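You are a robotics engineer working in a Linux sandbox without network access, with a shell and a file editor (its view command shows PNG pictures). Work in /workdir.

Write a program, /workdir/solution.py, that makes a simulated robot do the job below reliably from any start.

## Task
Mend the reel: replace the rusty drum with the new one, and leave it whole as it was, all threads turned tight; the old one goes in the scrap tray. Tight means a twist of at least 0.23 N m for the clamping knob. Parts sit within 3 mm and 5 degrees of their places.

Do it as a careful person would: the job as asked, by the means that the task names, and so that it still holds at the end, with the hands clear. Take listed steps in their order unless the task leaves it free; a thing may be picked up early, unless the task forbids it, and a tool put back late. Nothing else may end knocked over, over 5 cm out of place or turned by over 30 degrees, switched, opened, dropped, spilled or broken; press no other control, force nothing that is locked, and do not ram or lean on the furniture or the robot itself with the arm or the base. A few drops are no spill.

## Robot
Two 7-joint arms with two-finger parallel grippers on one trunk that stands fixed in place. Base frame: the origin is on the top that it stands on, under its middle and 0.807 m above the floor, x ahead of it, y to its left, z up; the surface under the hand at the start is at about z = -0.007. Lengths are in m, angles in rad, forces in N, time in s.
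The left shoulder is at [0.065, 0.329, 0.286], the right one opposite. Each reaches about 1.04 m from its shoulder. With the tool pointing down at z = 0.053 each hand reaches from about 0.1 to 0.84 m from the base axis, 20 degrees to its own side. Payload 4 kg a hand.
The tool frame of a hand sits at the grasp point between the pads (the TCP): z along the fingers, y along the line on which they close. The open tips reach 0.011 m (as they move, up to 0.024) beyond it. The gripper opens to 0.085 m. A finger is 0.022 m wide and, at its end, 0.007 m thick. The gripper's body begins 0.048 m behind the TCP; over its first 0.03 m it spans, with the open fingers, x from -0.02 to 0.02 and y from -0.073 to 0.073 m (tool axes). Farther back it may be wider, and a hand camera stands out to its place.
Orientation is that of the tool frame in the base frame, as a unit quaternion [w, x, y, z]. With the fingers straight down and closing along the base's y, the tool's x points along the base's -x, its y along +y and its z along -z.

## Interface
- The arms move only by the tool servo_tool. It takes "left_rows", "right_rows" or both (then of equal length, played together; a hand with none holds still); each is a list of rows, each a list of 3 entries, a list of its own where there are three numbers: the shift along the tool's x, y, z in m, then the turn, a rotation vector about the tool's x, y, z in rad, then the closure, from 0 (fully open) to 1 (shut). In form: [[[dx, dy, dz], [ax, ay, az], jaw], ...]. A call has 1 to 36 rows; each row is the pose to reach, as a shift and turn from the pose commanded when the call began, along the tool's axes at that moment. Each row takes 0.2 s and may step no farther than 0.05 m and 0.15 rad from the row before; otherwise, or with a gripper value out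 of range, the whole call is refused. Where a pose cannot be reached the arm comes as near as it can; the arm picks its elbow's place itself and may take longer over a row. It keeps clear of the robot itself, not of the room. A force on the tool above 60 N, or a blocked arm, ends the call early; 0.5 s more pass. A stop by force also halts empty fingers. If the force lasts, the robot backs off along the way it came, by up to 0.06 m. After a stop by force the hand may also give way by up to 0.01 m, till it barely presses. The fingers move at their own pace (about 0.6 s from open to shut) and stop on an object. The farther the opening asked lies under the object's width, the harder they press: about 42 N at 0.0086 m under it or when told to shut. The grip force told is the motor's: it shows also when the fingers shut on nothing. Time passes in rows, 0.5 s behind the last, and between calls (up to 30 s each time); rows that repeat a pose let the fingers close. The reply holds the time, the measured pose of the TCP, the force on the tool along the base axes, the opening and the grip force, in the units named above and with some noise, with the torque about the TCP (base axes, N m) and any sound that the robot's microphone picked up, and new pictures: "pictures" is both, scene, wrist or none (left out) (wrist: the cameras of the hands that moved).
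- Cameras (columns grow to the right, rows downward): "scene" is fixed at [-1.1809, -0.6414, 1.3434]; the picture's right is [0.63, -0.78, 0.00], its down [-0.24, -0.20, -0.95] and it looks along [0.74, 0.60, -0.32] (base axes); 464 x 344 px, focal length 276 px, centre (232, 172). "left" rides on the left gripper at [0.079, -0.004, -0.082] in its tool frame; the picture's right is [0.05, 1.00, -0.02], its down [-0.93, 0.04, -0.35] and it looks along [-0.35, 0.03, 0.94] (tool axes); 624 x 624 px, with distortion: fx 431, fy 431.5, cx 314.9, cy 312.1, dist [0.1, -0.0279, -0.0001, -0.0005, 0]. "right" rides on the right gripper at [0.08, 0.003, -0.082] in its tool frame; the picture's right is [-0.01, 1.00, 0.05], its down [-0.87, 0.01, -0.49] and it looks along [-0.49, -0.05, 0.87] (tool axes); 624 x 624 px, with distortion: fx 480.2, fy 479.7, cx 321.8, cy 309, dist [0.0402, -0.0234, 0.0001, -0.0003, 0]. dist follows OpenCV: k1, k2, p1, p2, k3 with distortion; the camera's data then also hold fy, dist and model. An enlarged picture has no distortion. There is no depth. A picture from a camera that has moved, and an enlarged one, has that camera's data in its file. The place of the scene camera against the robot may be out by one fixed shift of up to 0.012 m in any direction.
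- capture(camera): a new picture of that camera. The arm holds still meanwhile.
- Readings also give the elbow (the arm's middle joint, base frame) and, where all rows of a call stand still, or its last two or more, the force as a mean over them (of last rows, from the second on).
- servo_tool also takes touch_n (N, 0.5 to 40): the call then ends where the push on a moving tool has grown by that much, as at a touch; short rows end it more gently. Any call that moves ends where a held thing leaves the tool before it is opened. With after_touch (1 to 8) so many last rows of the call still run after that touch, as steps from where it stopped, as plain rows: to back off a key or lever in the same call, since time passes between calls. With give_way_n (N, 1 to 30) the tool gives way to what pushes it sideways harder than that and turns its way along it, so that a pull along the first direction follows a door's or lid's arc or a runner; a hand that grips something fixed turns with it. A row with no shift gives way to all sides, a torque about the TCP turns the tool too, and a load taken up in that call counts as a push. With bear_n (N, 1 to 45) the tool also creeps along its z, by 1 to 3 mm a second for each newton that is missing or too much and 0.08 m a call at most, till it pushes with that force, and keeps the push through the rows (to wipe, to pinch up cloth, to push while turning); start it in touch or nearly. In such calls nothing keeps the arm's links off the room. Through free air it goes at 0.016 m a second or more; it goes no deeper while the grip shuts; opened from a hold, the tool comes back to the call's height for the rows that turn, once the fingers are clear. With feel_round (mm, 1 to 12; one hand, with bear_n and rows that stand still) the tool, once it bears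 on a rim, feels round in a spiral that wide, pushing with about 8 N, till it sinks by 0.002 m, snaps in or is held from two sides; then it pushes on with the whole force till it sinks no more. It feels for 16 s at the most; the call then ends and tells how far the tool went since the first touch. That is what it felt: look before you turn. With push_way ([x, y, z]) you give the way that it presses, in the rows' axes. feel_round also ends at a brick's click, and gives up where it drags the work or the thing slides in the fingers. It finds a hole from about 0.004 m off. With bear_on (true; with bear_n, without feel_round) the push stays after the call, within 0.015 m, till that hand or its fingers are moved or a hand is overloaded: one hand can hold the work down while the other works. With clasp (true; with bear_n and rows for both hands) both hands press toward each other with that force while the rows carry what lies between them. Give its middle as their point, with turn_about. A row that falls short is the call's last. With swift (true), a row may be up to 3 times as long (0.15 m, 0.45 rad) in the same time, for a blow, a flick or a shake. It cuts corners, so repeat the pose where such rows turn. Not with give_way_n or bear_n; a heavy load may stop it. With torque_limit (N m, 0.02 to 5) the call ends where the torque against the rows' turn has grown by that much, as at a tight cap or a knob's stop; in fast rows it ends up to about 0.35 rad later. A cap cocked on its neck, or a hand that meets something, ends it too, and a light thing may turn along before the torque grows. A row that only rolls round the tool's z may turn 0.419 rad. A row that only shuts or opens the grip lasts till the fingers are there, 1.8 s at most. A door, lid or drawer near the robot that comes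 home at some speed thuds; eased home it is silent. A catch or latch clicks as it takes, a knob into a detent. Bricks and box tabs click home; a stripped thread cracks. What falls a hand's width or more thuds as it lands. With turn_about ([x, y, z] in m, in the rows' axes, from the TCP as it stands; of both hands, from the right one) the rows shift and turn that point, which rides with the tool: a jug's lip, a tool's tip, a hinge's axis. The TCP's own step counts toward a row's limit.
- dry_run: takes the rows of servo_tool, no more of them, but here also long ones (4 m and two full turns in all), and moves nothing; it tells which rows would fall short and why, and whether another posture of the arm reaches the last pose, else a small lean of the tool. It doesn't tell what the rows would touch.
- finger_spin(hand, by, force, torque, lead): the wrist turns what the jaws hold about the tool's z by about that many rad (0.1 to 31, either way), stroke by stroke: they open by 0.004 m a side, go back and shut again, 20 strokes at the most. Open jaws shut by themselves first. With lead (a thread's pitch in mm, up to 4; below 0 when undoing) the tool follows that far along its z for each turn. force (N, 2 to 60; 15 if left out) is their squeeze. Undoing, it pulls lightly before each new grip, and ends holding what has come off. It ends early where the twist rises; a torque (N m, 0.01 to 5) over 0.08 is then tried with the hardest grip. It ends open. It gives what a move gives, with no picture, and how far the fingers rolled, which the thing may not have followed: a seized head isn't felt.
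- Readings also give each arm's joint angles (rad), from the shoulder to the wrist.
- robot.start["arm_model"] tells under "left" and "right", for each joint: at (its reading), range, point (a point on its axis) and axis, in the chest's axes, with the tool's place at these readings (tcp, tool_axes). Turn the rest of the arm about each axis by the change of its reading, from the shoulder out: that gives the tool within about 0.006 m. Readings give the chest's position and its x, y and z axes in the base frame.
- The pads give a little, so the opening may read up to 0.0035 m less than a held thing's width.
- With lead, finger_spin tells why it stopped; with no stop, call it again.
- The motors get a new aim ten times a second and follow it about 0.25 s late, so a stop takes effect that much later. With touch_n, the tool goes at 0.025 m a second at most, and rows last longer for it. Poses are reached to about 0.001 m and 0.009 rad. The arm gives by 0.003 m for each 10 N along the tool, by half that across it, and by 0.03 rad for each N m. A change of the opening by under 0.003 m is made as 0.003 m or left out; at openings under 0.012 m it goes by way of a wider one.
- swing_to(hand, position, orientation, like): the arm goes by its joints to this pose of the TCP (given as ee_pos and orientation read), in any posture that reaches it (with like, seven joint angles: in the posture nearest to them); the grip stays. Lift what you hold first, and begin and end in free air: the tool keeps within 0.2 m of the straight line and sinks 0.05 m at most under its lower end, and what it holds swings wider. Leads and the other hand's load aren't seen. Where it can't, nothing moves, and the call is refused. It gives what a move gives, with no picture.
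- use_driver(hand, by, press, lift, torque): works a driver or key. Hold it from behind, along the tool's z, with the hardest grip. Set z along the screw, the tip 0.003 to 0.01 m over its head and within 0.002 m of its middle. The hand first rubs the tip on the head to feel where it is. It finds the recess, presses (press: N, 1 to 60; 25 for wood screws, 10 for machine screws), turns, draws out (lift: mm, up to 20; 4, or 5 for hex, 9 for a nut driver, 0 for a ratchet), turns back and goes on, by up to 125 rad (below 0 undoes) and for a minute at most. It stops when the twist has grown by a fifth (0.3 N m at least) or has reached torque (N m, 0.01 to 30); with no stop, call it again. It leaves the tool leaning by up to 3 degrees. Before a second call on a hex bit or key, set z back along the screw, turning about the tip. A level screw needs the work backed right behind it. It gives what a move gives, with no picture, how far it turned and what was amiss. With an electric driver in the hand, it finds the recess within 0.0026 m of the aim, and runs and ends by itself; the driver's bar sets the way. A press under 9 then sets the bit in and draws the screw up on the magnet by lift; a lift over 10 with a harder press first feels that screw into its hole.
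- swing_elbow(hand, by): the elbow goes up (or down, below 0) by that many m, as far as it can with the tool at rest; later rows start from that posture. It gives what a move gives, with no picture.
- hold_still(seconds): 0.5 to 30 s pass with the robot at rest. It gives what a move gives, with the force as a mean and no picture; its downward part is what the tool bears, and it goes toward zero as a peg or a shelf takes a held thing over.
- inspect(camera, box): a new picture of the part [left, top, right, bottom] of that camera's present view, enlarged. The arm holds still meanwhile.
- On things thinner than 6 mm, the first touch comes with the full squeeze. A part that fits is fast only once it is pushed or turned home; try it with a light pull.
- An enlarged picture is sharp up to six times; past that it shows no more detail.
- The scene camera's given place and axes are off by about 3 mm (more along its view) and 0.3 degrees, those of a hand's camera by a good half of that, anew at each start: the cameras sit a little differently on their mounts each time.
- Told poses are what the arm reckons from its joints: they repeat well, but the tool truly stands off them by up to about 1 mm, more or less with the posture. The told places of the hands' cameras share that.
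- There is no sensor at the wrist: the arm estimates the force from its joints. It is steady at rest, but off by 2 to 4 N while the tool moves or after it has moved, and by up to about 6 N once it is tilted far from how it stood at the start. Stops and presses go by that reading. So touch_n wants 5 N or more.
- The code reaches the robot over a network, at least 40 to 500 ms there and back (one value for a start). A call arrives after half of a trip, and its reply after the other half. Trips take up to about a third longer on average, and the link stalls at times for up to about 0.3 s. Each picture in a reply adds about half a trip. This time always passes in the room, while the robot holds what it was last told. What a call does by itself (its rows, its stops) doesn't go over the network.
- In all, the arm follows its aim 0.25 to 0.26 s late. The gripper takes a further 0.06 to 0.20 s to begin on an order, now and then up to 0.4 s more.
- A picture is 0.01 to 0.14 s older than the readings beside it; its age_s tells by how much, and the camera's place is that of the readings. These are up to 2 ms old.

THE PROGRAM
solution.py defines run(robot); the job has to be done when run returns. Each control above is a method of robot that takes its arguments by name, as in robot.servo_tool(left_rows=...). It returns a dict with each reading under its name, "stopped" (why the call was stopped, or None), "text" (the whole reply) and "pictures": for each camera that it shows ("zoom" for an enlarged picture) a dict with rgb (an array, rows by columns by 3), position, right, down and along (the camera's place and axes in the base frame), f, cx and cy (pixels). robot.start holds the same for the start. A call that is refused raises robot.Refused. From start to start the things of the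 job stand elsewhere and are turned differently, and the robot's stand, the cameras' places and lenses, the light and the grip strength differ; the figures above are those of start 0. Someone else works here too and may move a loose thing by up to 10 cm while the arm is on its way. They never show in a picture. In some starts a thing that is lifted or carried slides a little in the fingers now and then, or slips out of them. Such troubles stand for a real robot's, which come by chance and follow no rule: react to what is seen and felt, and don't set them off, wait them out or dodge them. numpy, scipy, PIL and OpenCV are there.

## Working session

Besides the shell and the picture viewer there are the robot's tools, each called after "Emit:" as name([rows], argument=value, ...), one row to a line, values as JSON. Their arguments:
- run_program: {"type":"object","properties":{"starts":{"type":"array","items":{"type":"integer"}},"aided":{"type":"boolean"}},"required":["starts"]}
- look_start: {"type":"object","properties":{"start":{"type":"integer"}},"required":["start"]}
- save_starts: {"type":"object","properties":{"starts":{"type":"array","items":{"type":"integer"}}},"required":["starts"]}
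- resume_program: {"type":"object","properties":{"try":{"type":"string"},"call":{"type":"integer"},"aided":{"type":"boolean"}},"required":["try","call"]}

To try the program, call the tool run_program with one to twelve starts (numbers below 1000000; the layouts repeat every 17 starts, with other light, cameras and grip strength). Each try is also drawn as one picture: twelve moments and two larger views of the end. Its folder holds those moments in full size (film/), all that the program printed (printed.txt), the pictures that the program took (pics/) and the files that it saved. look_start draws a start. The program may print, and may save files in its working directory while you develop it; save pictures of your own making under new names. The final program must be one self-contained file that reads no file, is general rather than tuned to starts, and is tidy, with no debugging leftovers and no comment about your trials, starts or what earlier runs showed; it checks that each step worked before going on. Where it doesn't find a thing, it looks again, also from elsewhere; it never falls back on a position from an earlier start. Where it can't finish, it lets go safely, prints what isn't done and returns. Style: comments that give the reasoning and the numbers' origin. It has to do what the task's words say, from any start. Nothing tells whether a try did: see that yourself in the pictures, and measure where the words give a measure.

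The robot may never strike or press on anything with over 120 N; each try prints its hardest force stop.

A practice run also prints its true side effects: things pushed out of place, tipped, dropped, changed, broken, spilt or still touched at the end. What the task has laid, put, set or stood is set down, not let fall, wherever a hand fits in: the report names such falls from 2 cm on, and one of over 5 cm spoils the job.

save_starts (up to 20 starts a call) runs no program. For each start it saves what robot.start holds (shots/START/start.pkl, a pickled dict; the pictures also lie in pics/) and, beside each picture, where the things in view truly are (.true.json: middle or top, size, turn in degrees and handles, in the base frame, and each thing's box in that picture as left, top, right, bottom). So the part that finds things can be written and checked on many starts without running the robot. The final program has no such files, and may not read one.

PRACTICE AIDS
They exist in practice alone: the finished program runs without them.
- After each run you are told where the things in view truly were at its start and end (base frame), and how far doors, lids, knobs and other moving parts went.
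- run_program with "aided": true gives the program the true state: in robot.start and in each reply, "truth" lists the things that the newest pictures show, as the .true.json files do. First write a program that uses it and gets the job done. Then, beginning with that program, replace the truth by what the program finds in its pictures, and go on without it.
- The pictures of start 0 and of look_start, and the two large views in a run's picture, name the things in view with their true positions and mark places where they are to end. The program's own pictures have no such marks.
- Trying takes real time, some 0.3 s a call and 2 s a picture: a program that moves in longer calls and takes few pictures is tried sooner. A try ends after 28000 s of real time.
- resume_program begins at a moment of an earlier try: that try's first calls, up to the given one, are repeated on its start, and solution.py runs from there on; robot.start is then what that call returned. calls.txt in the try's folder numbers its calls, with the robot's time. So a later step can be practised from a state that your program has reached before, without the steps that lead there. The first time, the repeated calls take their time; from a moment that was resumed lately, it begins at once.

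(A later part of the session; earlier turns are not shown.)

```bash
cd /workdir/dev; cat src/f_handle.py
```

```text
# ---------------------------------------------------------------- moving parts

# Near its own shoulder and far from it an arm reaches the bench only with the hand tilted.
TILTS = (0, 0.2, -0.2, 0.35, -0.35, 0.5, -0.5)
# A part's foot is lined up just over the axle's end, and again over the posts' pins and the step
# under the thread, where the play is down to half a millimetre.
STEPS = (AXLE_TOP + 0.003, 0.0565)
# A part this near to its height is home; on the pins' ends the plate would lie 2.7 mm too high.
SEATED = 0.0019
REEL_DOUBT = [0.004, 0.004, 0.005, 0, 0, 0.02, 0.015]
Grip = collections.namedtuple("Grip", "ease name arm heading tilt")


class Handler(Bench):
    """Looks for things, picks parts up and puts them down."""

    def __init__(self, robot):
        super().__init__(robot)
        self.worker = self.grip = self.hand = None
        self.views, self.blocked = [], []
        self.changes = {arm: itertools.cycle((0, 0.2, -0.2)) for arm in self.arms}

    def other(self, arm):
        return self.arms[arm is self.arms[0]]

    def rise(self, arm):
        if arm.pos[2] < self.top + HOVER - 0.005:
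            arm.line(self.at_height(arm.pos, HOVER), step=0.01)

    def park(self, arm):
        self.rise(arm)
        arm.fold()

    def hover(self, arm, pos, rot):
        self.park(self.other(arm))
        self.rise(arm)
        arm.travel(self.at_height(pos, HOVER), rot)

    # ---- looking

    def look_around(self, arm):
        """Pictures of this arm's half of the bench from high up, each time from somewhat other places."""
        self.park(arm)
        self.park(self.other(arm))
        views, change = [], next(self.changes[arm])
        for outward, tilt in ((-1.15, 0.3), (-0.6, 0.6), (-0.3, 0.3), (0.4, 0.3), (1.15, 0.3)):
            arm.swing(*arm.lookout(outward + change * (abs(outward) < 1), tilt + change / 2))
            views.append(arm.look())
        return views

    def survey(self):
        for arm in self.arms:
            arm.line(np.array([LANE, arm.pos[1], 0.27]))
        for arm in self.arms:
            self.park(arm)
        for _ in range(3):
            self.views = [view for arm in self.arms for view in self.look_around(arm)]
            if self.read_survey(self.views):
                return
        raise Trouble("the reel, the new drum on its board and the scrap tray were not all found")

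    def hunt(self, name, view):
        """Find a thing that is not where it was: in this view, from near by, from high up, with the other arm."""
        arm, views = view.arm, [view]
        pos, rot = self.at_height(arm.pos, HOVER), arm.rot
        if self.search(name, views):
            return
        self.rise(arm)
        for shift in ([0.08, 0, 0], [0.03, 0.08, 0], [0.03, -0.08, 0], [-0.08, 0, 0]):
            place = self.at_height(pos + rot @ shift, HOVER + 0.03)
            if self.ease(arm, place, rot, arm.opening) > 0:
                arm.line(place, rot)
                views.append(arm.look())
        if not (self.search(name, views) or self.search(name, self.look_around(arm))
                or self.search(name, self.look_around(self.other(arm)))):
            raise Trouble(f"the {name} is not to be seen")

    def check(self, name, view):
        """Bring a thing's place up to date. If it has gone, find it; the step then starts anew."""
        if name in self.stack():
            self.check("frame", view)
        if not self.refit(name, [view]):
            self.hunt(name, view)
            raise Trouble(f"the {name} was not where it had been")

    def appoint_worker(self):
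        """Choose the arm that works on the reel, where the hand has to stand upright, and true its camera."""
        axle = self.things["frame"].pos

        def merit(arm):
            rot = facing(bearing(axle - arm.shoulder))
            ease = min([arm.reach(self.at_height(axle, height), rot) for height in (0.025, HOVER)]
                       + [self.grips(arm, "plate", self.seat("plate"), 0)[0][0]])
            if arm is self.worker and ease > 0:
                return np.inf
            return ease - 0.3 * np.linalg.norm(self.things["new drum"].pos - arm.shoulder)

        arm = max(self.arms, key=merit)
        if arm is not self.worker:
            self.calibrate(arm)
            self.worker = arm

    def measure_reel(self, arm, rot):
        """Two pictures of the reel, 6 cm apart with the hand turned this way, and the reel as they show it."""
        frame, views = self.things["frame"], []
        aside = 0.03 * level(bearing(frame.pos - arm.shoulder) + np.pi / 2)
        for shift in (aside, -aside):
            pos = self.at_height(frame.pos, HOVER)
            self.hover(arm, pos + shift * (self.ease(arm, pos + shift, rot, arm.opening) > 0), rot)
            views.append(arm.look())
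        # From high up, a lower and larger reel looks much the same.
        reel = best_match(fit(self.reel().changed(np.r_[rise * UP, 0, 0, 0, 0]), views, REEL_DOUBT, (), (30, 16, 8, 3))
                          for rise in (0, -0.008, 0.008))
        if reel.match < SEEN:
            self.hunt("frame", views[-1])
            raise Trouble("the frame was not where it had been")
        self.set_frame(reel)
        self.refit("knob", views)
        return views, reel

    def calibrate(self, arm):
        """Measure the frame, and how the camera sits on the hand, from two sides and by touch.

        The holes have half a millimetre of play on the axle, a third of the camera's given error.
        """
        knob = self.seat("knob")
        rots = [knob.rot @ facing(heading) for ease, heading in self.grips(arm, "knob", knob, 0) if ease > 0]
        if len(rots) < 2:
            raise Trouble("no hand has room over the reel")
        rots = min(itertools.combinations(rots, 2), key=lambda pair: np.round(pair[0][:, 0] @ pair[1][:, 0], 2))
        arm.opening = 0.06
        (views, first), (more, reel) = [self.measure_reel(arm, rot) for rot in rots]
        # What the camera is off turns with the hand, and so the two sides disagree.
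        shift = np.r_[np.linalg.solve((rots[0] - rots[1])[:2, :2], (reel.pos - first.pos)[:2]), 0]
        if np.linalg.norm(shift) > 0.007:
            raise Trouble("the frame has moved while it was measured")
        arm.mount_error[:3] += shift
        self.set_frame(reel.changed(np.r_[rots[1] @ shift, 0, 0, 0, 0]))
        reel = fit(self.reel(), views + more, REEL_DOUBT + [0.002, 0.002, 0] + [0.003] * 3, (), (6, 4, 3))
        arm.mount_error += reel.mount_change
        self.set_frame(reel)
        self.refit("knob", views + more)
        # Upright views cannot tell the camera's height on the hand; shut fingers on the knob can.
        seen = self.things["knob"].world(KNOB_TOP * UP) + tip_reach(0) * UP
        arm.opening = 0
        self.hover(arm, seen, arm.rot)
        arm.line(seen + 0.008 * UP)
        if not (arm.feel(seen - 0.012 * UP, step=0.001) and arm.feel(seen - 0.012 * UP, step=0.001)):
            raise Trouble("the knob was not felt where it was seen")
        error = arm.pos[2] - seen[2]
        arm.mount_error[2] -= error
        self.set_frame(reel.changed(np.r_[error * UP, 0, 0, 0, 0]))
        self.rise(arm)
        # The other camera needs less; its pictures of the reel from high up do for it.
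        reel = fit(self.reel(), [view for view in self.views if view.arm is not arm],
                   [0.0003] * 2 + [0] * 5 + [0.002] * 3 + [0.003] * 3)
        self.other(arm).mount_error += reel.mount_change * (reel.match > SEEN)

    # ---- picking up and putting down

    def target(self, name, goal):
        """Where a part is to lie: on the frame, in the tray or, the plate, on the knob."""
        base = self.things[goal]
        if goal == "frame":
            return self.seat(name, THREAD_START if name == "knob" else None)
        if goal == "tray":
            return Body(PARTS[name].shape, base.world(0.004 * UP), base.rot, self.scale)
        return Body(PLATE, base.world(KNOB_TOP * UP), base.rot, self.scale)

    def plan(self, name, goal):
        """The best grip for a part; one that also reaches the goal, if there is such."""
        def rated(arm, tilt):
            ease, heading = next((grip for grip in self.grips(arm, name, self.things[name], tilt)
                                  if all(abs(wrap(grip[1] - way, np.pi)) > 0.6 for way in self.blocked)), (-1, 0))
            if ease <= 0:
                return Grip(ease, name, arm, heading, tilt)
            if goal != "tray" and arm is not self.worker:
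                there = -1
            else:
                there = 1 if goal == "bench" else self.grips(arm, name, self.target(name, goal), tilt)[0][0]
            ease = min(ease, there) + 2 if there > 0 else ease
            return Grip(ease + 0.8 * (0.5 - abs(tilt)) + 0.3 * (arm is self.worker), name, arm, heading, tilt)

        best = rated(self.worker, 0)
        if best.ease < 3.3:
            best = max((rated(arm, tilt) for arm in self.arms for tilt in TILTS), key=lambda grip: grip.ease)
        if best.ease <= 0:
            self.blocked = []
            raise Trouble(f"no hand has room to grip the {name}")
        return best

    def pick(self, grip):
        name, arm, width = grip.name, grip.arm, PARTS[grip.name].width * self.scale
        arm.opening = self.open_for(name)
        self.hover(arm, *self.grip_pose(name, self.things[name], grip.heading, grip.tilt))
        self.check(name, arm.look())
        pos, rot = self.grip_pose(name, self.things[name], grip.heading, grip.tilt)
        arm.line(self.at_height(pos, HOVER), rot)
        squeeze = 0.01
        if arm.feel(pos, step=0.005) and arm.feel(pos):
            tips = self.things[name].local(arm.pos + tip_reach(arm.opening) * rot[:, 2])[2]
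            if tips > PARTS[name].highest + 0.011 * abs(np.sin(grip.tilt)):
                self.blocked.append(grip.heading)
                raise Trouble(f"a finger met something beside the {name}")
            # The tips come down as they shut. A plate that lies flat would jump out of a hard pinch.
            arm.line(arm.pos + (tip_reach(width) - tip_reach(arm.opening)) * UP)
            squeeze = 0.003 if name == "plate" else squeeze
        arm.grip(width - squeeze)
        if abs(arm.width - width) > 0.004:
            raise Trouble(f"the fingers shut to {arm.width:.3f} m, not on the {name}")
        self.grip, self.hand, self.blocked = grip, Body(None, arm.pos, arm.rot), []
        if self.on_axle(name) and not self.comes_off(arm):
            self.grip = None
            raise Trouble(f"the {name} takes the reel along")
        self.rise(arm)

    def comes_off(self, arm):
        """Lift what is gripped on the axle a little; if the whole reel hangs on it, go back down.

        A part weighs under 2 N and the reel about 14 N, under which the arm gives by 4 mm.
        """
        arm.line(arm.pos + 0.004 * UP, step=0.002)
        free = arm.force[2] > -6
        if not free:
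            arm.line(arm.pos - 0.004 * UP, step=0.002)
        return free

    def watch(self, name):
        """Take a picture and see in it how the held part sits now; gives it and whether that could be seen."""
        view = self.grip.arm.look()
        held, self.hand = self.things[name].carried(self.hand, view.hand), view.hand
        # Between flat pads a part can only slide down and swing about the line on which they close.
        for slide, swing in itertools.product((0, 0.006), (0, 0.2, -0.2)):
            moved = self.hand.changed(np.r_[-slide * UP, swing * self.hand.rot[:, 1], 0])
            self.things[name] = held.carried(self.hand, moved)
            if view.arm.width < PARTS[name].width * self.scale - 0.006:
                raise Slipped(f"the {name} is no longer between the fingers")
            if self.refit(name, [view], slack=0.002):
                return view, True
        self.things[name] = held
        return view, False

    def pose_for(self, name, target):
        """The tool's pose that brings the held part to the target."""
        hand = self.hand.carried(self.things[name], target)
        return hand.pos, hand.rot

    def put(self, goal):
        """Set the held part down at its goal or, if this grip cannot, on the bench; tell which."""
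        _, name, arm, heading, tilt = self.grip
        ways = [(-1, 0)]
        if goal == "tray" or goal != "bench" and arm is self.worker:
            ways = self.grips(arm, name, self.target(name, goal), tilt)
        place = goal if ways[0][0] > 0 else "bench"
        if place == "bench":
            then = self.worker if goal != "tray" else self.other(arm)
            ease, spot = self.free_spot(name, [(arm, tilt), (then, 0)])
            if ease <= 0:
                raise Trouble(f"there is no room on the bench for the {name}")
            ways = self.grips(arm, name, spot, tilt)
        # The plate and the spool go back the same way round as they came off.
        same = place == "frame" and name in ("plate", "spool")
        spin = heading if same and any(ease > 0 and way == heading for ease, way in ways) else ways[0][1]

        def target():
            body = spot if place == "bench" else self.target(name, place)
            return body.changed(np.r_[0, 0, 0, (spin - heading) * UP, 0])

        pos, rot = self.pose_for(name, target())
        # The plate would hide the knob under it, so the hand first stops to one side.
        aside = max((side * 0.06 * rot[:, 1] * (place == "knob") for side in (1, -1)), key=lambda shift: (
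            arm.reach(self.at_height(pos + shift, HOVER), rot) > 0, -abs(pos[0] + shift[0] - LANE)))
        self.hover(arm, pos + aside, rot)
        for tries in range(4):
            view, seen = self.watch(name)
            short = self.things[name].pos[2] - target().pos[2]
            if -0.006 < short < (SEATED if place == "frame" else 0.005 if seen else 0.02):
                self.release(name)
                if place == "frame" and not (self.on_axle(name) and self.things[name].tilt < 0.07
                                             and self.things[name].pos[2] - target().pos[2] < SEATED + 0.0005):
                    raise Trouble(f"the {name} does not sit in its place")
                return place == goal
            if tries == (3 if place == "frame" else 1):
                break
            if place in ("frame", "knob") and not (seen and self.things[name].tilt < 0.25):
                raise Askew(f"the {name} no longer sits square in the fingers")
            if place != "bench":
                self.check(place, view)
            pos, rot = self.pose_for(name, target())
            if place != "frame":
                self.lower(arm, pos, rot, short, [0.03])
                continue
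            self.lower(arm, pos, rot, short, [self.seat(name, step).pos[2] - target().pos[2] for step in STEPS])
            if arm.pos[2] - pos[2] > SEATED:
                arm.press(8, feel_round=1.5 + tries)
        if place == "bench":
            self.taken |= np.linalg.norm(self.grid - spot.pos, axis=2) < 0.04
        raise Askew(f"the {name} stopped {1000 * short:.0f} mm over its place")

    def lower(self, arm, pos, rot, height, halts):
        """Come down from this height over a pose until something is felt, lining up anew at each halt."""
        arm.line(pos + (height + 0.0015) * UP, rot)
        for halt in [halt for halt in halts if 0 < halt < height] or [height + 0.0015]:
            if arm.feel(pos + halt * UP, step=0.005):
                return
            arm.settle(pos + halt * UP, rot)
        arm.feel(pos - 0.008 * UP)

    def release(self, name):
        arm, self.grip = self.grip.arm, None
        arm.grip(self.open_for(name))
        self.rise(arm)
        self.check(name, arm.look())

    def move(self, name, goal):
        """Bring a part to its goal, by as many grips as that takes."""
        trouble = None
        for _ in range(10):
            try:
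                if trouble:
                    self.recover(name, trouble)
                trouble = None
                if not self.grip:
                    self.appoint_worker()
                    self.pick(self.plan(name, goal))
                if self.put(goal):
                    return
            except Trouble as error:
                print(f"{error}; trying again")
                trouble = error
        raise Trouble(f"the {name} could not be brought to the {goal}")

    def recover(self, name, trouble):
        """Get the hands up, and find a part that has slipped or lay down one that is held badly."""
        dropper = self.grip.arm if self.grip and isinstance(trouble, Slipped) else None
        if dropper:
            self.grip = None
        for arm in self.arms:
            if not self.grip and arm.pos[2] < self.top + HOVER + 0.05:
                arm.grip(self.open_for(name))
            self.rise(arm)
        if dropper:
            self.hunt(name, dropper.look())
        elif self.grip and isinstance(trouble, Askew):
            self.put("bench")
```

```bash
cd /workdir/dev; cat src/g_job.py; cat hook.py; cat build.sh; cat ed.py
```

```text
# ---------------------------------------------------------------- the knob's thread

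# The axle's thread is an M8.
LEAD = 0.00125
# A stroke turns the knob by three of its eight flats, so the jaws always meet flats again.
EIGHTH = np.pi / 4
STROKE, CLIMB = 3 * EIGHTH, 3 / 8 * LEAD
# Rolls of more than 0.2 rad a row are too fast for the wrist, and the elbow would swing to help.
FAST, SLOW = 0.19, 0.08
# 0.23 N m are asked for, and the torque reading wanders by up to 0.2 N m.
TIGHT = 0.5


class Job(Handler):
    """The repair. The frame stands loose, so one hand presses it down while the other turns the knob."""

    def knob_pose(self, heading):
        return self.grip_pose("knob", self.things["knob"], heading, 0)

    def press_pose(self, along, side, swing, lean, roll):
        """Shut fingers on the rim of the base, near a corner, leaning away from the axle."""
        frame = self.things["frame"]
        spot = frame.world([np.clip(along, -0.073, 0.073), np.sign(side) * 0.042, BASE_TOP])
        away = bearing(spot - frame.pos) + swing
        rot = turn(lean * np.cross(UP, level(away))) @ facing(away + roll)
        # It is the lowest corner of the fingertips, 22 by 14 mm together, that touches.
        return spot + rot @ (np.sign(rot[2]) * [0.011, 0.007, tip_reach(0)]), rot

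    def plan_turning(self):
        """The least heading of the worker's strokes, and a press by the other hand that leaves them room."""
        arm, helper = self.worker, self.other(self.worker)
        sweeps = []
        for least in np.arange(8) * EIGHTH:
            poses = [self.knob_pose(heading) for heading in np.linspace(least, least + STROKE, 7)]
            ease = min(self.grip_ease(arm, "knob", *pose) for pose in poses)
            if ease > 0:
                over = self.at_height(poses[0][0], HOVER), poses[0][1]
                poses += arm.route(arm.folded_toward(*over), over)
                clouds = zip(*(arm.cloud(*pose, self.open_for("knob")) for pose in poses))
                sweeps.append((ease, least, [cKDTree(np.concatenate(points)) for points in clouds]))

        def room(clouds, trees):
            """The ease between the arms; the robot keeps some 12 mm between its own parts."""
            gap = min(tree.query(points, distance_upper_bound=0.15)[0].min() - radius - own
                      for points, radius in zip(clouds, (0, LINK_RADIUS)) for tree, own in zip(trees, (0, LINK_RADIUS)))
            return (gap - 0.012) / 0.015

        def rated(press):
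            """What a press lacks in ease all told, its least ease, and the strokes that suit it best."""
            (pos, rot), swivel = self.press_pose(*press[:5]), press[5]
            clouds = helper.cloud(pos, rot, 0, swivel)
            ease, least = max((min(ease, room(clouds, trees)), least) for ease, least, trees in sweeps)
            # A wrist that straightens on the way down would make the forearm spin.
            eases = np.minimum(1, [ease, (helper.posture(pos, rot, swivel)[0][5] - 0.3) / 0.2,
                                   helper.reach(pos, rot, swivel), helper.reach(self.at_height(pos, HOVER), rot),
                                   self.ease(helper, pos + 0.01 * UP, rot, 0, swivel=swivel)])
            return np.linalg.norm(1 - eases, 4), eases.min(), least

        bounds = [(-0.1, 0.1), (-1, 1), (-1.3, 1.3), (0.4, 1), (-np.pi, np.pi), (-0.4, 0.4)]
        for seed in range(3 if sweeps else 0):
            press = differential_evolution(lambda press: rated(press)[0], bounds, strategy="rand1bin", maxiter=70,
                                           popsize=12, mutation=(0.4, 0.7), recombination=0.9, seed=seed, polish=False).x
            _, ease, least = rated(press)
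            if ease > 0:
                return least, press[:5], press[5]
        raise Trouble("the hands have no room to hold the frame and turn the knob")

    def press_frame(self, helper, press, swivel):
        helper.opening = 0
        self.hover(helper, *self.press_pose(*press))
        self.check("frame", helper.look())
        pos, rot = self.press_pose(*press)
        helper.swing(self.at_height(pos, HOVER), rot, swivel)
        helper.feel(pos + 0.003 * UP, step=0.005)
        helper.press(25, bear_on=True)
        if np.linalg.norm(helper.pos - pos) > 0.006:
            raise Trouble("the fingers did not come down on the frame's base")

    @contextlib.contextmanager
    def hands_on(self):
        """Press the frame down and bring the worker's open jaws round the knob; gives their least heading.

        Whatever happens then, the hands leave the way they came, as no other way is known to be clear.
        """
        arm, helper = self.worker, self.other(self.worker)
        self.park(arm)
        least, press, swivel = self.plan_turning()
        try:
            self.press_frame(helper, press, swivel)
            pos, rot = self.knob_pose(least)
            arm.opening = self.open_for("knob")
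            arm.travel(self.at_height(pos, HOVER), rot)
            self.check("knob", arm.look())
            pos, rot = self.knob_pose(least)
            arm.line(self.at_height(pos, HOVER), rot)
            if arm.feel(pos, step=0.005) and arm.feel(pos):
                raise Trouble("a finger met something beside the knob")
            try:
                yield least
            finally:
                arm.grip(self.open_for("knob"))
                arm.line(arm.pos, rot, twist=FAST)
            self.rise(arm)
            self.check("knob", arm.look())
        finally:
            self.park(arm)
            self.rise(helper)
            helper.swing(helper.pos, helper.rot)
            self.park(helper)

    def stroke(self, start, end, twist, **options):
        """Bring the open jaws to one heading, grip, and turn toward the other; gives the heading reached."""
        arm, width = self.worker, PARTS["knob"].width * self.scale
        pos, rot = self.knob_pose(start)
        # The knob draws a turning hand round its own axis, so the hand is only lined up while it is free.
        arm.grip(self.open_for("knob"))
        arm.line(arm.pos, rot, twist=FAST)
        if np.linalg.norm(arm.pos - pos) > 0.001:
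            arm.line(pos, rot)
        arm.grip(width - 0.01)
        if abs(arm.width - width) > 0.004:
            raise Trouble("the fingers did not shut on the knob")
        arm.line(arm.pos + CLIMB * (end - start) / STROKE * UP, self.knob_pose(end)[1], twist=twist, **options)
        turned = turn_vector(arm.rot @ rot.T)[2]
        self.things["knob"].pos[2] += np.clip(CLIMB * turned / STROKE, -self.knob_over(), -self.knob_over(THREAD_START))
        return start + turned

    def knob_over(self, height=None):
        """How far the knob is over this height on the frame, or over its seat."""
        return self.things["knob"].pos[2] - self.seat("knob", height).pos[2]

    def unscrew(self):
        """Undo the knob and leave it loose on the axle; one turn more than its height asks for makes sure."""
        with self.hands_on() as least:
            for count in range(3 + max(0, round(-self.knob_over(THREAD_START) / CLIMB))):
                self.stroke(least, least + STROKE, FAST if count else SLOW)

    def screw(self):
        """Run the knob down until two strokes in a row end at the twist of TIGHT."""
        with self.hands_on() as least:
            heading, firm = least, 0
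            # Up to a turn may pass before the thread takes; the rest of the strokes are for tightening.
            for _ in range(8 + round(self.knob_over() / CLIMB)):
                start = heading + (least + STROKE + 0.1 - heading) // EIGHTH * EIGHTH
                heading = self.stroke(start, least, SLOW if firm or self.knob_over() < LEAD else FAST,
                                      torque_limit=TIGHT)
                firm = firm + 1 if self.worker.reply["stopped"] else 0
                if firm == 2:
                    break
        if firm < 2 or self.knob_over() > 0.0012:
            raise Trouble(f"the knob is not tight on the plate but {1000 * self.knob_over():.1f} mm over it")

    def pick(self, grip):
        if grip.name == "knob" and self.on_axle("knob"):
            self.unscrew()
        super().pick(grip)

    def close_up(self):
        """Put the knob on and tighten it; if that fails twice, take it off and start its thread anew."""
        for count in range(6):
            if count % 2 == 0 or not self.on_axle("knob"):
                self.move("knob", "frame")
            try:
                self.appoint_worker()
                return self.screw()
            except Trouble as trouble:
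                print(f"{trouble}; trying again")
        raise Trouble("the knob could not be tightened")

    def give_up(self):
        """Lay down what is held, on the bench or else wherever the hand is, and take the hands away."""
        if self.grip:
            with contextlib.suppress(Trouble):
                self.put("bench")
        for arm in self.arms:
            with contextlib.suppress(Trouble):
                if self.grip and self.grip.arm is arm:
                    arm.feel(self.at_height(arm.pos, 0))
                    arm.grip(self.open_for(self.grip.name))
                self.park(arm)


def run(robot):
    job = Job(robot)
    steps = [("find the reel, the new drum and the scrap tray", job.survey),
             ("take the knob off", job.move, "knob", "bench"),
             ("take the side plate off", job.move, "plate", "knob"),
             ("take the spool off", job.move, "spool", "bench"),
             ("put the rusty drum in the scrap tray", job.move, "rusty drum", "tray"),
             ("put the new drum on", job.move, "new drum", "frame"),
             ("put the spool back", job.move, "spool", "frame"),
             ("put the side plate back", job.move, "plate", "frame"),
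             ("put the knob back and tighten it", job.close_up)]
    for done, (_, step, *details) in enumerate(steps):
        try:
            step(*details)
        except (Trouble, ValueError) as trouble:
            job.give_up()
            print(f"Giving up, as {trouble}. Not done: {'; '.join(left[0] for left in steps[done:])}.")
            return
    print("The reel is mended.")


# ================= development hook (not part of the final program)
import pickle as _pickle, traceback as _tb
class _Log:
    def __init__(s, robot): s._r = robot; s.start = robot.start; s.Refused = robot.Refused; s.log = []; s.n = 0; s.truth = {}; s._t(robot.start)
    def _t(s, r):
        t = r.get('truth') or []
        for x in t: s.truth[x['name']] = x
    def __getattr__(s, name):
        def call(**kw):
            s.n += 1
            try: r = getattr(s._r, name)(**kw)
            except Exception as e:
                D('REFUSED', name, e); raise
            s._t(r)
            d = {k: v for k, v in r.items() if k != 'pictures'}; d['call'] = (s.n, name, kw)
            d['pictures'] = {c: {k: v for k, v in p.items() if k != 'rgb'} for c, p in (r.get('pictures') or {}).items()}
            s.log.append(d)
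            ex = [l for l in r['text'].split('\n') if not l.startswith(('t:', 'left_', 'right_', 'chest', 'head', 'left joints', 'right joints', 'stops so', 'hardest press')) and "row's line" not in l and l.strip()]
            if ex and not d['pictures']: (D if any(w in ex[0] for w in ('torque grew', 'left the tool', 'touch')) else print)(f'  [{s.n}]', ex)
            return r
        return call
_run = run
def run(robot):
    global LOG
    LOG = _Log(robot)
    try: _run(LOG)
    except Exception: print(_tb.format_exc())
    finally:
        _pickle.dump(LOG.log, open('log.pkl', 'wb')); print('calls', LOG.n, 'pictures', sum(len(d['pictures']) for d in LOG.log))

import time as _time
_dbg = open('dbg.txt', 'w')
np.set_printoptions(precision=1, suppress=True, linewidth=200)
def D(*a): print(f'[{LOG.n} t={LOG.log[-1].get("t", 0) if LOG.log else 0:.0f}]', *a, file=_dbg, flush=True)
_print = print
def print(*a, **k):
    _print(*a, **k)
    if 'file' not in k: D('PRINT', *a)
_TN = {'frame': 'reel frame', 'knob': 'clamping knob', 'plate': 'side plate', 'spool': 'strap spool', 'new drum': 'new drum', 'rusty drum': 'rusty drum', 'tray': 'scrap tray'}
def _err(name, b):
    t = {x['name']: x for x in LOG.log[-1].get('truth') or []}.get(_TN.get(name))
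    if not t: return ''
    h = max(s[2] for s in b.shape.solids) / 2
    return f"TRUE err {1000 * (b.world(h * UP) - t['centre'])} tilt {t.get('tilt')}"
def _wrap(cls, name, after):
    f = getattr(cls, name)
    def g(self, *a, **k):
        before = dict(getattr(self, 'things', {})); t0 = _time.process_time()
        r = f(self, *a, **k); after(self, before, r, _time.process_time() - t0, *a, **k); return r
    setattr(cls, name, g)
STATES = []
def _state(s): return dict(n=LOG.n, things={k: (v.pos.copy(), v.rot.copy(), v.scale) for k, v in s.things.items()}, top=s.top, scale=s.scale, mount=[a.mount_error.copy() for a in s.arms], tint=[a.bench_tint for a in s.arms], worker=s.worker and s.worker.hand)
def _refit(s, before, r, dt, name, views, **k):
    b = s.things.get(name)
    if b is None or name not in before: return D('found', name, r, b and f'{b.match:.2f}')
    st = _state(s); st['before'] = {k: (v.pos, v.rot, v.scale) for k, v in before.items()}; st['name'] = name; STATES.append(st); _pickle.dump((STATES, s.taken), open('states.pkl', 'wb'))
    D('  fit', name, 'ok' if r else 'FAILED', f'{b.match:.2f} d', 1000 * (b.pos - before[name].pos), f'dyaw {np.degrees(wrap(b.yaw - before[name].yaw)):.1f} tilt {np.degrees(b.tilt):.1f} h {1000 * (b.pos[2] - s.top) / s.scale:.1f}', _err(name, b))
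_wrap(Bench, 'refit', _refit); _wrap(Bench, 'search', _refit)
_wrap(Bench, 'read_survey', lambda s, b, r, dt, *a: D('survey', r, f'{dt:.0f}s'))
_wrap(Handler, 'calibrate', lambda s, b, r, dt, arm: D('calibrated', arm.hand, *[1000 * a.mount_error for a in s.arms], f'top {1000 * s.top:.1f} scale {s.scale:.3f}'))
_wrap(Handler, 'plan', lambda s, b, r, dt, *a: D('PLAN', *a, f'{r.ease:.2f} {r.arm.hand} {r.heading:.2f} tilt {r.tilt} {dt:.0f}s'))
_wrap(Handler, 'pick', lambda s, b, r, dt, g: (setattr(s, 'lastname', g.name), D('picked', g.name, g.arm.width)))
_wrap(Handler, 'put', lambda s, b, r, dt, *a: D('put', s.lastname, *a, r, np.round(s.things[s.lastname].pos * 1000)))
_wrap(Arm, 'feel', lambda s, b, r, dt, pos, **k: r and D('  touch', 1000 * (s.pos - pos), s.force))
_wrap(Job, 'plan_turning', lambda s, b, r, dt: D('turning', [round(float(x), 2) for x in r[1]], f'{dt:.0f}s'))
_wrap(Job, 'press_frame', lambda s, b, r, dt, h, p, sw: D('hold', 1000 * (h.pos - s.press_pose(*p)[0]), h.force, f'sw {sw:.2f} elbow', 1000 * np.array(h.reply[h.hand + '_elbow']), 1000 * h.posture(h.pos, h.rot, sw)[1]))
_wrap(Handler, 'comes_off', lambda s, b, r, dt, a: D('  comes_off', r, a.force))
_wrap(Job, 'stroke', lambda s, b, r, dt, *a, **k: D('  stroke', s.worker.reply['stopped'] and 'STOP', f'{r - a[0]:.2f} tq {s.worker.torque[2] - LOG.log[-2][s.worker.hand + "_ft_torque"][2]:.2f} w {1000 * s.worker.width:.1f} over {1000 * s.knob_over():.1f}', s.worker.force, 1000 * (s.worker.pos - s.knob_pose(0)[0]), f'H {s.worker.reply[s.other(s.worker).hand + "_force"][2]}'))
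#!/bin/bash
cd /workdir/dev; if [ "$1" = final ]; then cat src/*.py > ../solution.py; else cat src/*.py $@ hook.py > ../solution.py; fi; python3 -m py_compile ../solution.py && wc -l ../solution.py
def sub(f, a, b):
    f = '/workdir/dev/src/' + {x[0]: x for x in __import__('os').listdir('/workdir/dev/src')}[f] if len(f) == 1 else f
    s = open(f).read(); assert s.count(a) == 1, (f, a, s.count(a)); open(f, 'w').write(s.replace(a, b))
def between(f, a, b, new):
    f = '/workdir/dev/src/' + {x[0]: x for x in __import__('os').listdir('/workdir/dev/src')}[f] if len(f) == 1 else f
    s = open(f).read(); i = s.index(a); j = s.index(b, i + 1) if b else len(s); open(f, 'w').write(s[:i] + new + s[j:])
```

```bash
cd /workdir/runs; ls 030_start58; for s in 51 52 56 57 58 59 61 63 64 65; do echo "== $s"; grep -E "stroke" 030_start$s/dbg.txt | tail -3 | cut -c1-130; grep -E "put rusty" 030_start$s/dbg.txt | cut -c1-120; done; grep -n -B14 -A14 "does not sit" 030_start58/dbg.txt | cut -c1-160
```

```text
calls.txt
dbg.txt
film
film.png
log.pkl
pics
printed.txt
solution.py
states.pkl
== 51
[380 t=934]   stroke None -2.36 tq 0.18 w 30.9 over 0.5 [-2.  -2.2  1.1] [-0.8 -0.6 -0.2] H 25.2
[384 t=943]   stroke STOP -0.71 tq -0.09 w 30.9 over 0.3 [-1.1 -1.  -0.2] [-0.2 -0.3 -0.6] H 24.8
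[388 t=949]   stroke STOP -0.16 tq 0.15 w 30.9 over 0.3 [-0.9  1.4 -0.1] [ 0.2 -0.3 -0.5] H 25.3
[220 t=560] put rusty drum tray True [254. 340.  -3.]
== 52
[374 t=889]   stroke None -2.36 tq -0.07 w 30.0 over 0.0 [ 2.3 -0.2  0.1] [ 0.4 -0.  -1. ] H 24.9
[379 t=898]   stroke STOP -0.59 tq -0.26 w 30.0 over 0.0 [-2.2 -0.2  1.7] [0.1 0.1 0.1] H 25.3
[383 t=903]   stroke STOP -0.19 tq -0.16 w 30.0 over 0.0 [-1.9  1.4  0.6] [-0.1  0.6  0.1] H 24.6
[220 t=541] put rusty drum tray True [279. 224.   3.]
== 56
[399 t=974]   stroke None -2.36 tq 0.11 w 29.7 over 0.0 [ 1.2 -1.3  0.5] [ 1.2 -1.7 -0.1] H 24.3
[403 t=985]   stroke STOP -1.44 tq -0.06 w 29.0 over 0.0 [-0.6  5.3  0.8] [ 1.4 -0.9 -0.7] H 26.1
[408 t=991]   stroke STOP -0.05 tq -0.18 w 29.0 over 0.0 [0.  5.4 0.5] [1.6 0.9 1. ] H 24.5
[229 t=580] put rusty drum tray True [232. 204.  -4.]
== 57
[406 t=1012]   stroke None -2.36 tq -0.02 w 29.9 over 0.0 [-1.1 -4.3  2.4] [-0.7 -1.7  0.3] H 25.3
[410 t=1022]   stroke STOP -0.83 tq -0.07 w 29.9 over 0.0 [-0.4 -1.1 -1. ] [-1.2 -0.1  0.2] H 23.5
[415 t=1029]   stroke STOP -0.11 tq -0.15 w 29.9 over 0.0 [ 2.3 -0.4  0.7] [-1.2 -0.2  0.7] H 23.6
[210 t=543] put rusty drum tray True [303. 199.  -0.]
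== 58
[427 t=1050]   stroke None -2.36 tq -0.02 w 31.8 over 0.0 [-1.2 -3.8  1.3] [-0.3 -1.7 -0.4] H 24.6
[431 t=1063]   stroke STOP -2.08 tq 0.06 w 31.5 over 0.0 [2.  0.2 1.8] [-0.4 -2.  -0.7] H 24.9
[436 t=1070]   stroke STOP -0.09 tq -0.31 w 31.1 over 0.0 [ 0.   4.4 -0.7] [ 0.4 -1.1  0.2] H 23.0
[237 t=607] put rusty drum tray True [325. 518.  -2.]
== 59
[375 t=922]   stroke None -2.36 tq 0.00 w 30.8 over 0.0 [-0.1 -3.   0.8] [-0.2 -1.6  0.1] H 26.2
[380 t=935]   stroke STOP -1.39 tq 0.20 w 30.4 over 0.0 [-2.3  0.7  1.8] [-0.1  0.4 -0.6] H 28.1
[384 t=941]   stroke STOP -0.18 tq -0.34 w 29.9 over 0.0 [ 2.1 -1.5  1.8] [-1.7  1.2 -0.5] H 25.0
[229 t=574] put rusty drum tray True [297. 219.  -4.]
== 61
[438 t=1174]   stroke None -2.35 tq 0.04 w 31.3 over 0.2 [ 2.  -0.5  2.3] [ 0.3 -0.4 -0.5] H 25.9
[442 t=1187]   stroke STOP -1.49 tq -0.33 w 31.3 over 0.0 [-0.7  1.9  3.2] [ 0.  -0.3 -0.2] H 25.3
[446 t=1194]   stroke STOP -0.03 tq -0.23 w 31.3 over 0.0 [2.2 0.2 3.3] [ 0.2 -0.7 -0.5] H 25.9
[281 t=788] put rusty drum tray True [182. 498.  -5.]
== 63
[381 t=1010]   stroke None -2.36 tq 0.07 w 30.0 over 0.0 [ 1.7 -1.6 -1.3] [ 0.5 -0.5 -0.7] H 25.9
[386 t=1022]   stroke STOP -0.80 tq -0.14 w 30.0 over 0.0 [ 0.6 -1.3 -1.6] [-0.8 -0.5  0.3] H 26.8
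[390 t=1029]   stroke STOP -0.23 tq 0.12 w 30.0 over 0.0 [ 2.  -0.2  2.3] [-3.3 -0.2  0.5] H 24.7
[219 t=600] put rusty drum tray True [236. 251.   3.]
== 64
[390 t=1035]   stroke None -2.36 tq -0.06 w 29.5 over 0.1 [2.  1.8 0.1] [0.3 0.5 0.5] H 24.8
[394 t=1048]   stroke STOP -1.85 tq -0.16 w 29.5 over 0.0 [0.1 3.2 0.5] [-0.9  0.6 -0.1] H 25.6
[399 t=1057]   stroke STOP -0.16 tq -0.14 w 29.5 over 0.0 [ 0.4 -1.1  2.6] [-2.8  0.4  0.2] H 24.6
[216 t=593] put rusty drum tray True [274. 495.  -3.]
== 65
[397 t=924]   stroke None -2.36 tq -0.06 w 30.7 over 0.1 [ 2.3 -8.3  0.3] [ 2.  -1.7 -0.1] H 24.5
[401 t=936]   stroke STOP -1.62 tq -0.19 w 30.7 over 0.0 [ 1.8  2.3 -1.2] [ 2.3 -1.   0.2] H 25.2
[406 t=943]   stroke STOP -0.04 tq -0.26 w 30.7 over 0.0 [1.7 1.7 1.4] [ 0.6 -0.4 -0.5] H 24.3
[221 t=538] put rusty drum tray True [293. 552.  -5.]
79-[237 t=607] put rusty drum tray True [325. 518.  -2.]
80-[237 t=607] PLAN new drum frame 3.70 right 1.05 tilt 0 0s
81-[242 t=622]   fit new drum ok 0.89 d [ 0.7 -1.4  0. ] dyaw 0.0 tilt 0.0 h 7.3 
82-[246 t=632] picked new drum 0.0528
83-[248 t=636]   fit new drum ok 0.88 d [-0.7 -0.3 -0.9] dyaw 0.0 tilt 0.2 h 105.1 
84-[248 t=636]   fit frame ok 0.81 d [-0.4  0.5  0. ] dyaw -0.1 tilt 0.0 h 0.0 
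85-[257 t=647]   touch [ 0.2  0.3 56.9] [-1.4  0.9  0.9]
86-[258 t=665]   [258] ['the right tool went since the first touch: [0.0, 0.0002, 0.0]']
87-[259 t=665]   fit new drum ok 0.88 d [0.2 0.  0.7] dyaw 0.0 tilt 0.4 h 52.0 
88-[259 t=665]   fit frame ok 0.73 d [0.3 0.2 0. ] dyaw 0.0 tilt 0.0 h 0.0 
89-[265 t=672]   touch [-0.1 -0.  56.6] [-0.4  0.8 -1.2]
90-[266 t=692]   [266] ['the right tool went since the first touch: [-0.0038, 0.0011, -0.0004]']
91-[267 t=693]   fit new drum ok 0.80 d [-0.3  0.1  0. ] dyaw 0.0 tilt 0.4 h 3.3 
92-[270 t=698]   fit new drum ok 0.86 d [ 0.3 -0.   0. ] dyaw 0.0 tilt 0.4 h 3.3 
93:[270 t=698] PRINT the new drum does not sit in its place; trying again
94-[272 t=700] PLAN new drum frame 3.70 right 1.05 tilt 0 0s
95-[274 t=702]   fit new drum ok 0.88 d [-0.3 -0.1  0. ] dyaw 0.0 tilt 0.4 h 3.3 
96-[278 t=712] picked new drum 0.0528
97-[280 t=714]   fit new drum ok 0.84 d [ 0.  -0.5  0. ] dyaw 0.0 tilt 0.1 h 105.1 
98-[280 t=714]   fit frame ok 0.84 d [-3.9  0.7  0. ] dyaw -1.2 tilt 0.0 h 0.0 
99-[284 t=726]   touch [0.2 0.1 7.8] [-0.9 -0.7  0.1]
100-[285 t=726]   fit new drum ok 0.80 d [-0.2  0.5  0.3] dyaw 0.0 tilt 0.3 h 3.6 
101-[288 t=732]   fit frame ok 0.78 d [0.2 0.3 0. ] dyaw -0.0 tilt 0.0 h 0.0 
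102-[288 t=732]   fit new drum ok 0.89 d [ 0.2 -0.1 -0.3] dyaw 0.0 tilt 0.3 h 3.3 
103-[288 t=732] put new drum frame True [268. 270.  -2.]
104-[288 t=732] PLAN spool frame 3.42 right 6.02 tilt 0 0s
105-[290 t=736]   fit spool ok 0.82 d [-0.  -0.2  0. ] dyaw 0.0 tilt 0.2 h -0.3 
106-[294 t=746] picked spool 0.0283
107-[296 t=748]   fit spool ok 0.67 d [ 0.4 -0.2  0. ] dyaw 0.0 tilt 0.2 h 79.6 
```

View /workdir/runs/030_start61/film.png

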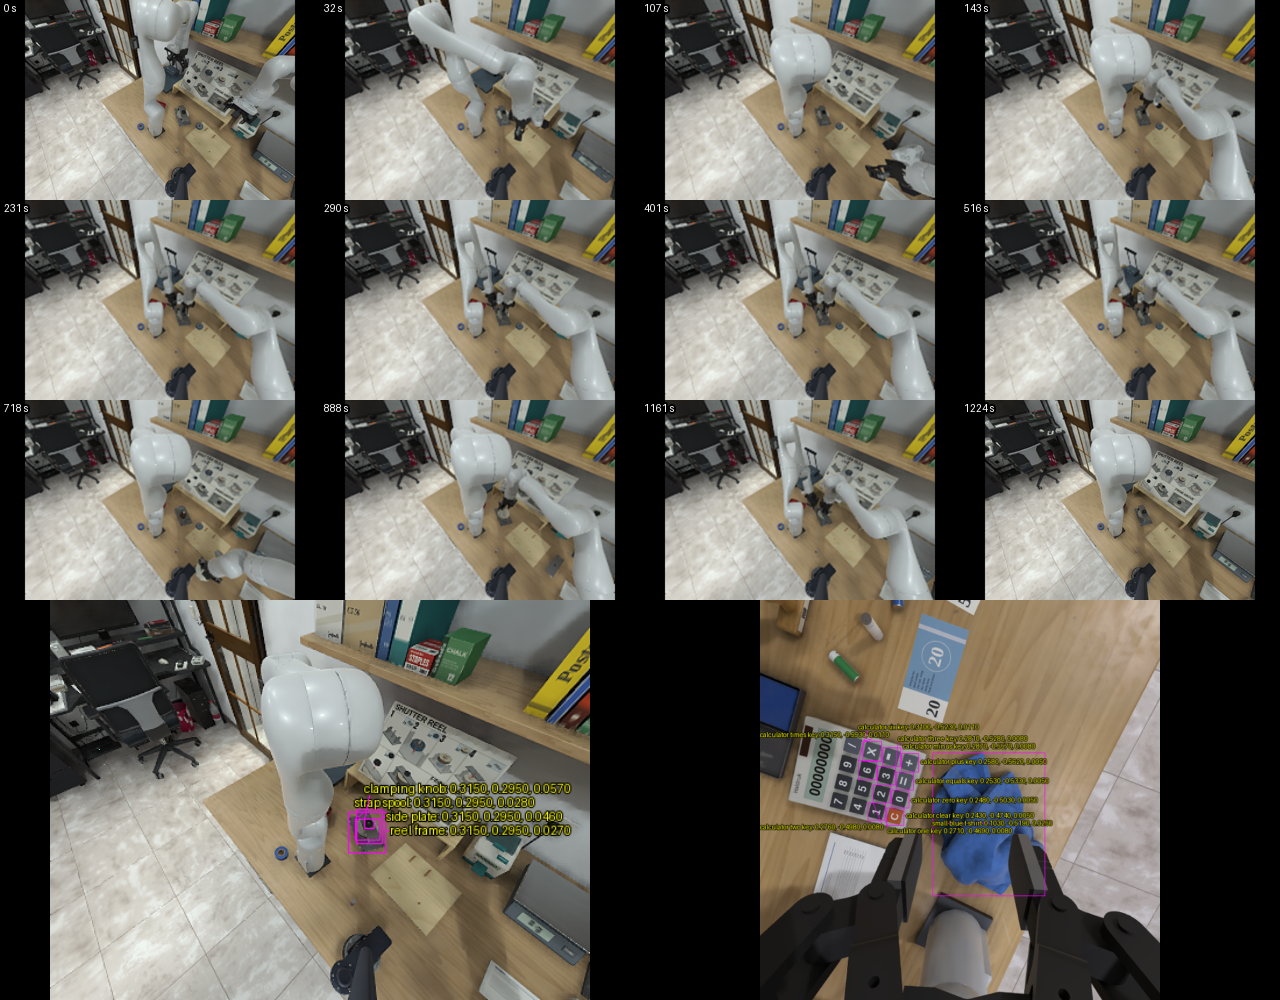

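```bash
cd /workdir/runs; grep -n -B4 -A16 "PRINT the" 030_start61/dbg.txt | cut -c1-150 | head -60; ls 030_start61/pics | tail -12
```

```text
31-[127 t=381]   stroke None 2.35 tq -0.04 w 31.3 over 8.5 [-0.6  1.9  2.7] [ 0.1 -0.4  0.2] H 25.9
32-[131 t=391]   stroke None 2.36 tq -0.01 w 31.3 over 8.5 [1.3 1.9 1.8] [0.2 0.  0.6] H 25.9
33-[135 t=401]   stroke None 2.36 tq -0.08 w 31.3 over 8.5 [-0.1  2.1  1.4] [0.2 0.  1.2] H 25.8
34-[139 t=412]   [139] ['stopped in row 13 (right hand): the held thing left the tool; the commanded pose is now the measured one']
35:[149 t=442] PRINT the part slipped out of the fingers; trying again
36-[149 t=442] PLAN knob bench 3.69 right 0.79 tilt 0 0s
37-[149 t=442] turning [0.09, 0.64, -0.06, 0.74, 0.03] 20s
38-[152 t=468]   fit frame ok 0.54 d [7.8 0.5 0. ] dyaw 6.0 tilt 0.0 h 0.0 
39-[155 t=477] hold [-1.   0.8 -0.2] [-1.4  0.2 25.9] sw -0.13 elbow [221.2 611.9 552.9] [231.7 603.4 555.6]
40-[158 t=490]   fit frame ok 0.89 d [-0.9 -0.   0. ] dyaw -0.2 tilt 0.0 h 0.0 
41-[158 t=490]   fit knob ok 0.89 d [ 0. -0. -2.] dyaw -5.8 tilt 0.0 h 61.1 
42-[164 t=504]   stroke None 2.36 tq -0.20 w 31.3 over 7.0 [-1.7  2.5  2.9] [-0.2  0.1  0.6] H 26.1
43-[168 t=514]   stroke None 2.36 tq 0.00 w 31.3 over 7.4 [-1.3  2.7  3. ] [ 0.1 -0.3  0.2] H 26.1
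44-[172 t=524]   stroke None 2.36 tq 0.10 w 31.3 over 7.9 [-0.1  1.7  1.7] [0.3 0.1 0.1] H 26.1
45-[176 t=534]   stroke None 2.36 tq -0.10 w 31.3 over 8.4 [-0.2  1.7  2.7] [ 0.2 -0.3  0.4] H 26.0
46-[181 t=545]   stroke None 2.36 tq 0.01 w 31.3 over 8.5 [ 1.6 -0.7  2.2] [-0.1 -0.3  0.3] H 26.1
47-[185 t=555]   stroke None 2.36 tq -0.19 w 31.3 over 8.5 [2.3 1.5 2.6] [-0.   0.   1.1] H 26.6
48-[190 t=566]   stroke None 2.37 tq -0.10 w 31.3 over 8.5 [-0.2  2.1  1.9] [-0.1 -0.3  0.2] H 25.9
49-[194 t=573]   fit frame ok 0.87 d [ 0.1 -0.1  0. ] dyaw 0.0 tilt 0.0 h 0.0 
50-[194 t=573]   fit knob ok 0.89 d [-0.1  0.1 -1.3] dyaw -0.3 tilt 0.0 h 61.8 
51-[204 t=609]   fit frame ok 0.89 d [ 0.  -0.1  0. ] dyaw -0.1 tilt 0.0 h 0.0 
403_right.json
403_right.png
408_right.json
408_right.png
411_right.json
411_right.png
417_left.json
417_left.png
424_right.json
424_right.png
499_right.json
499_right.png
```

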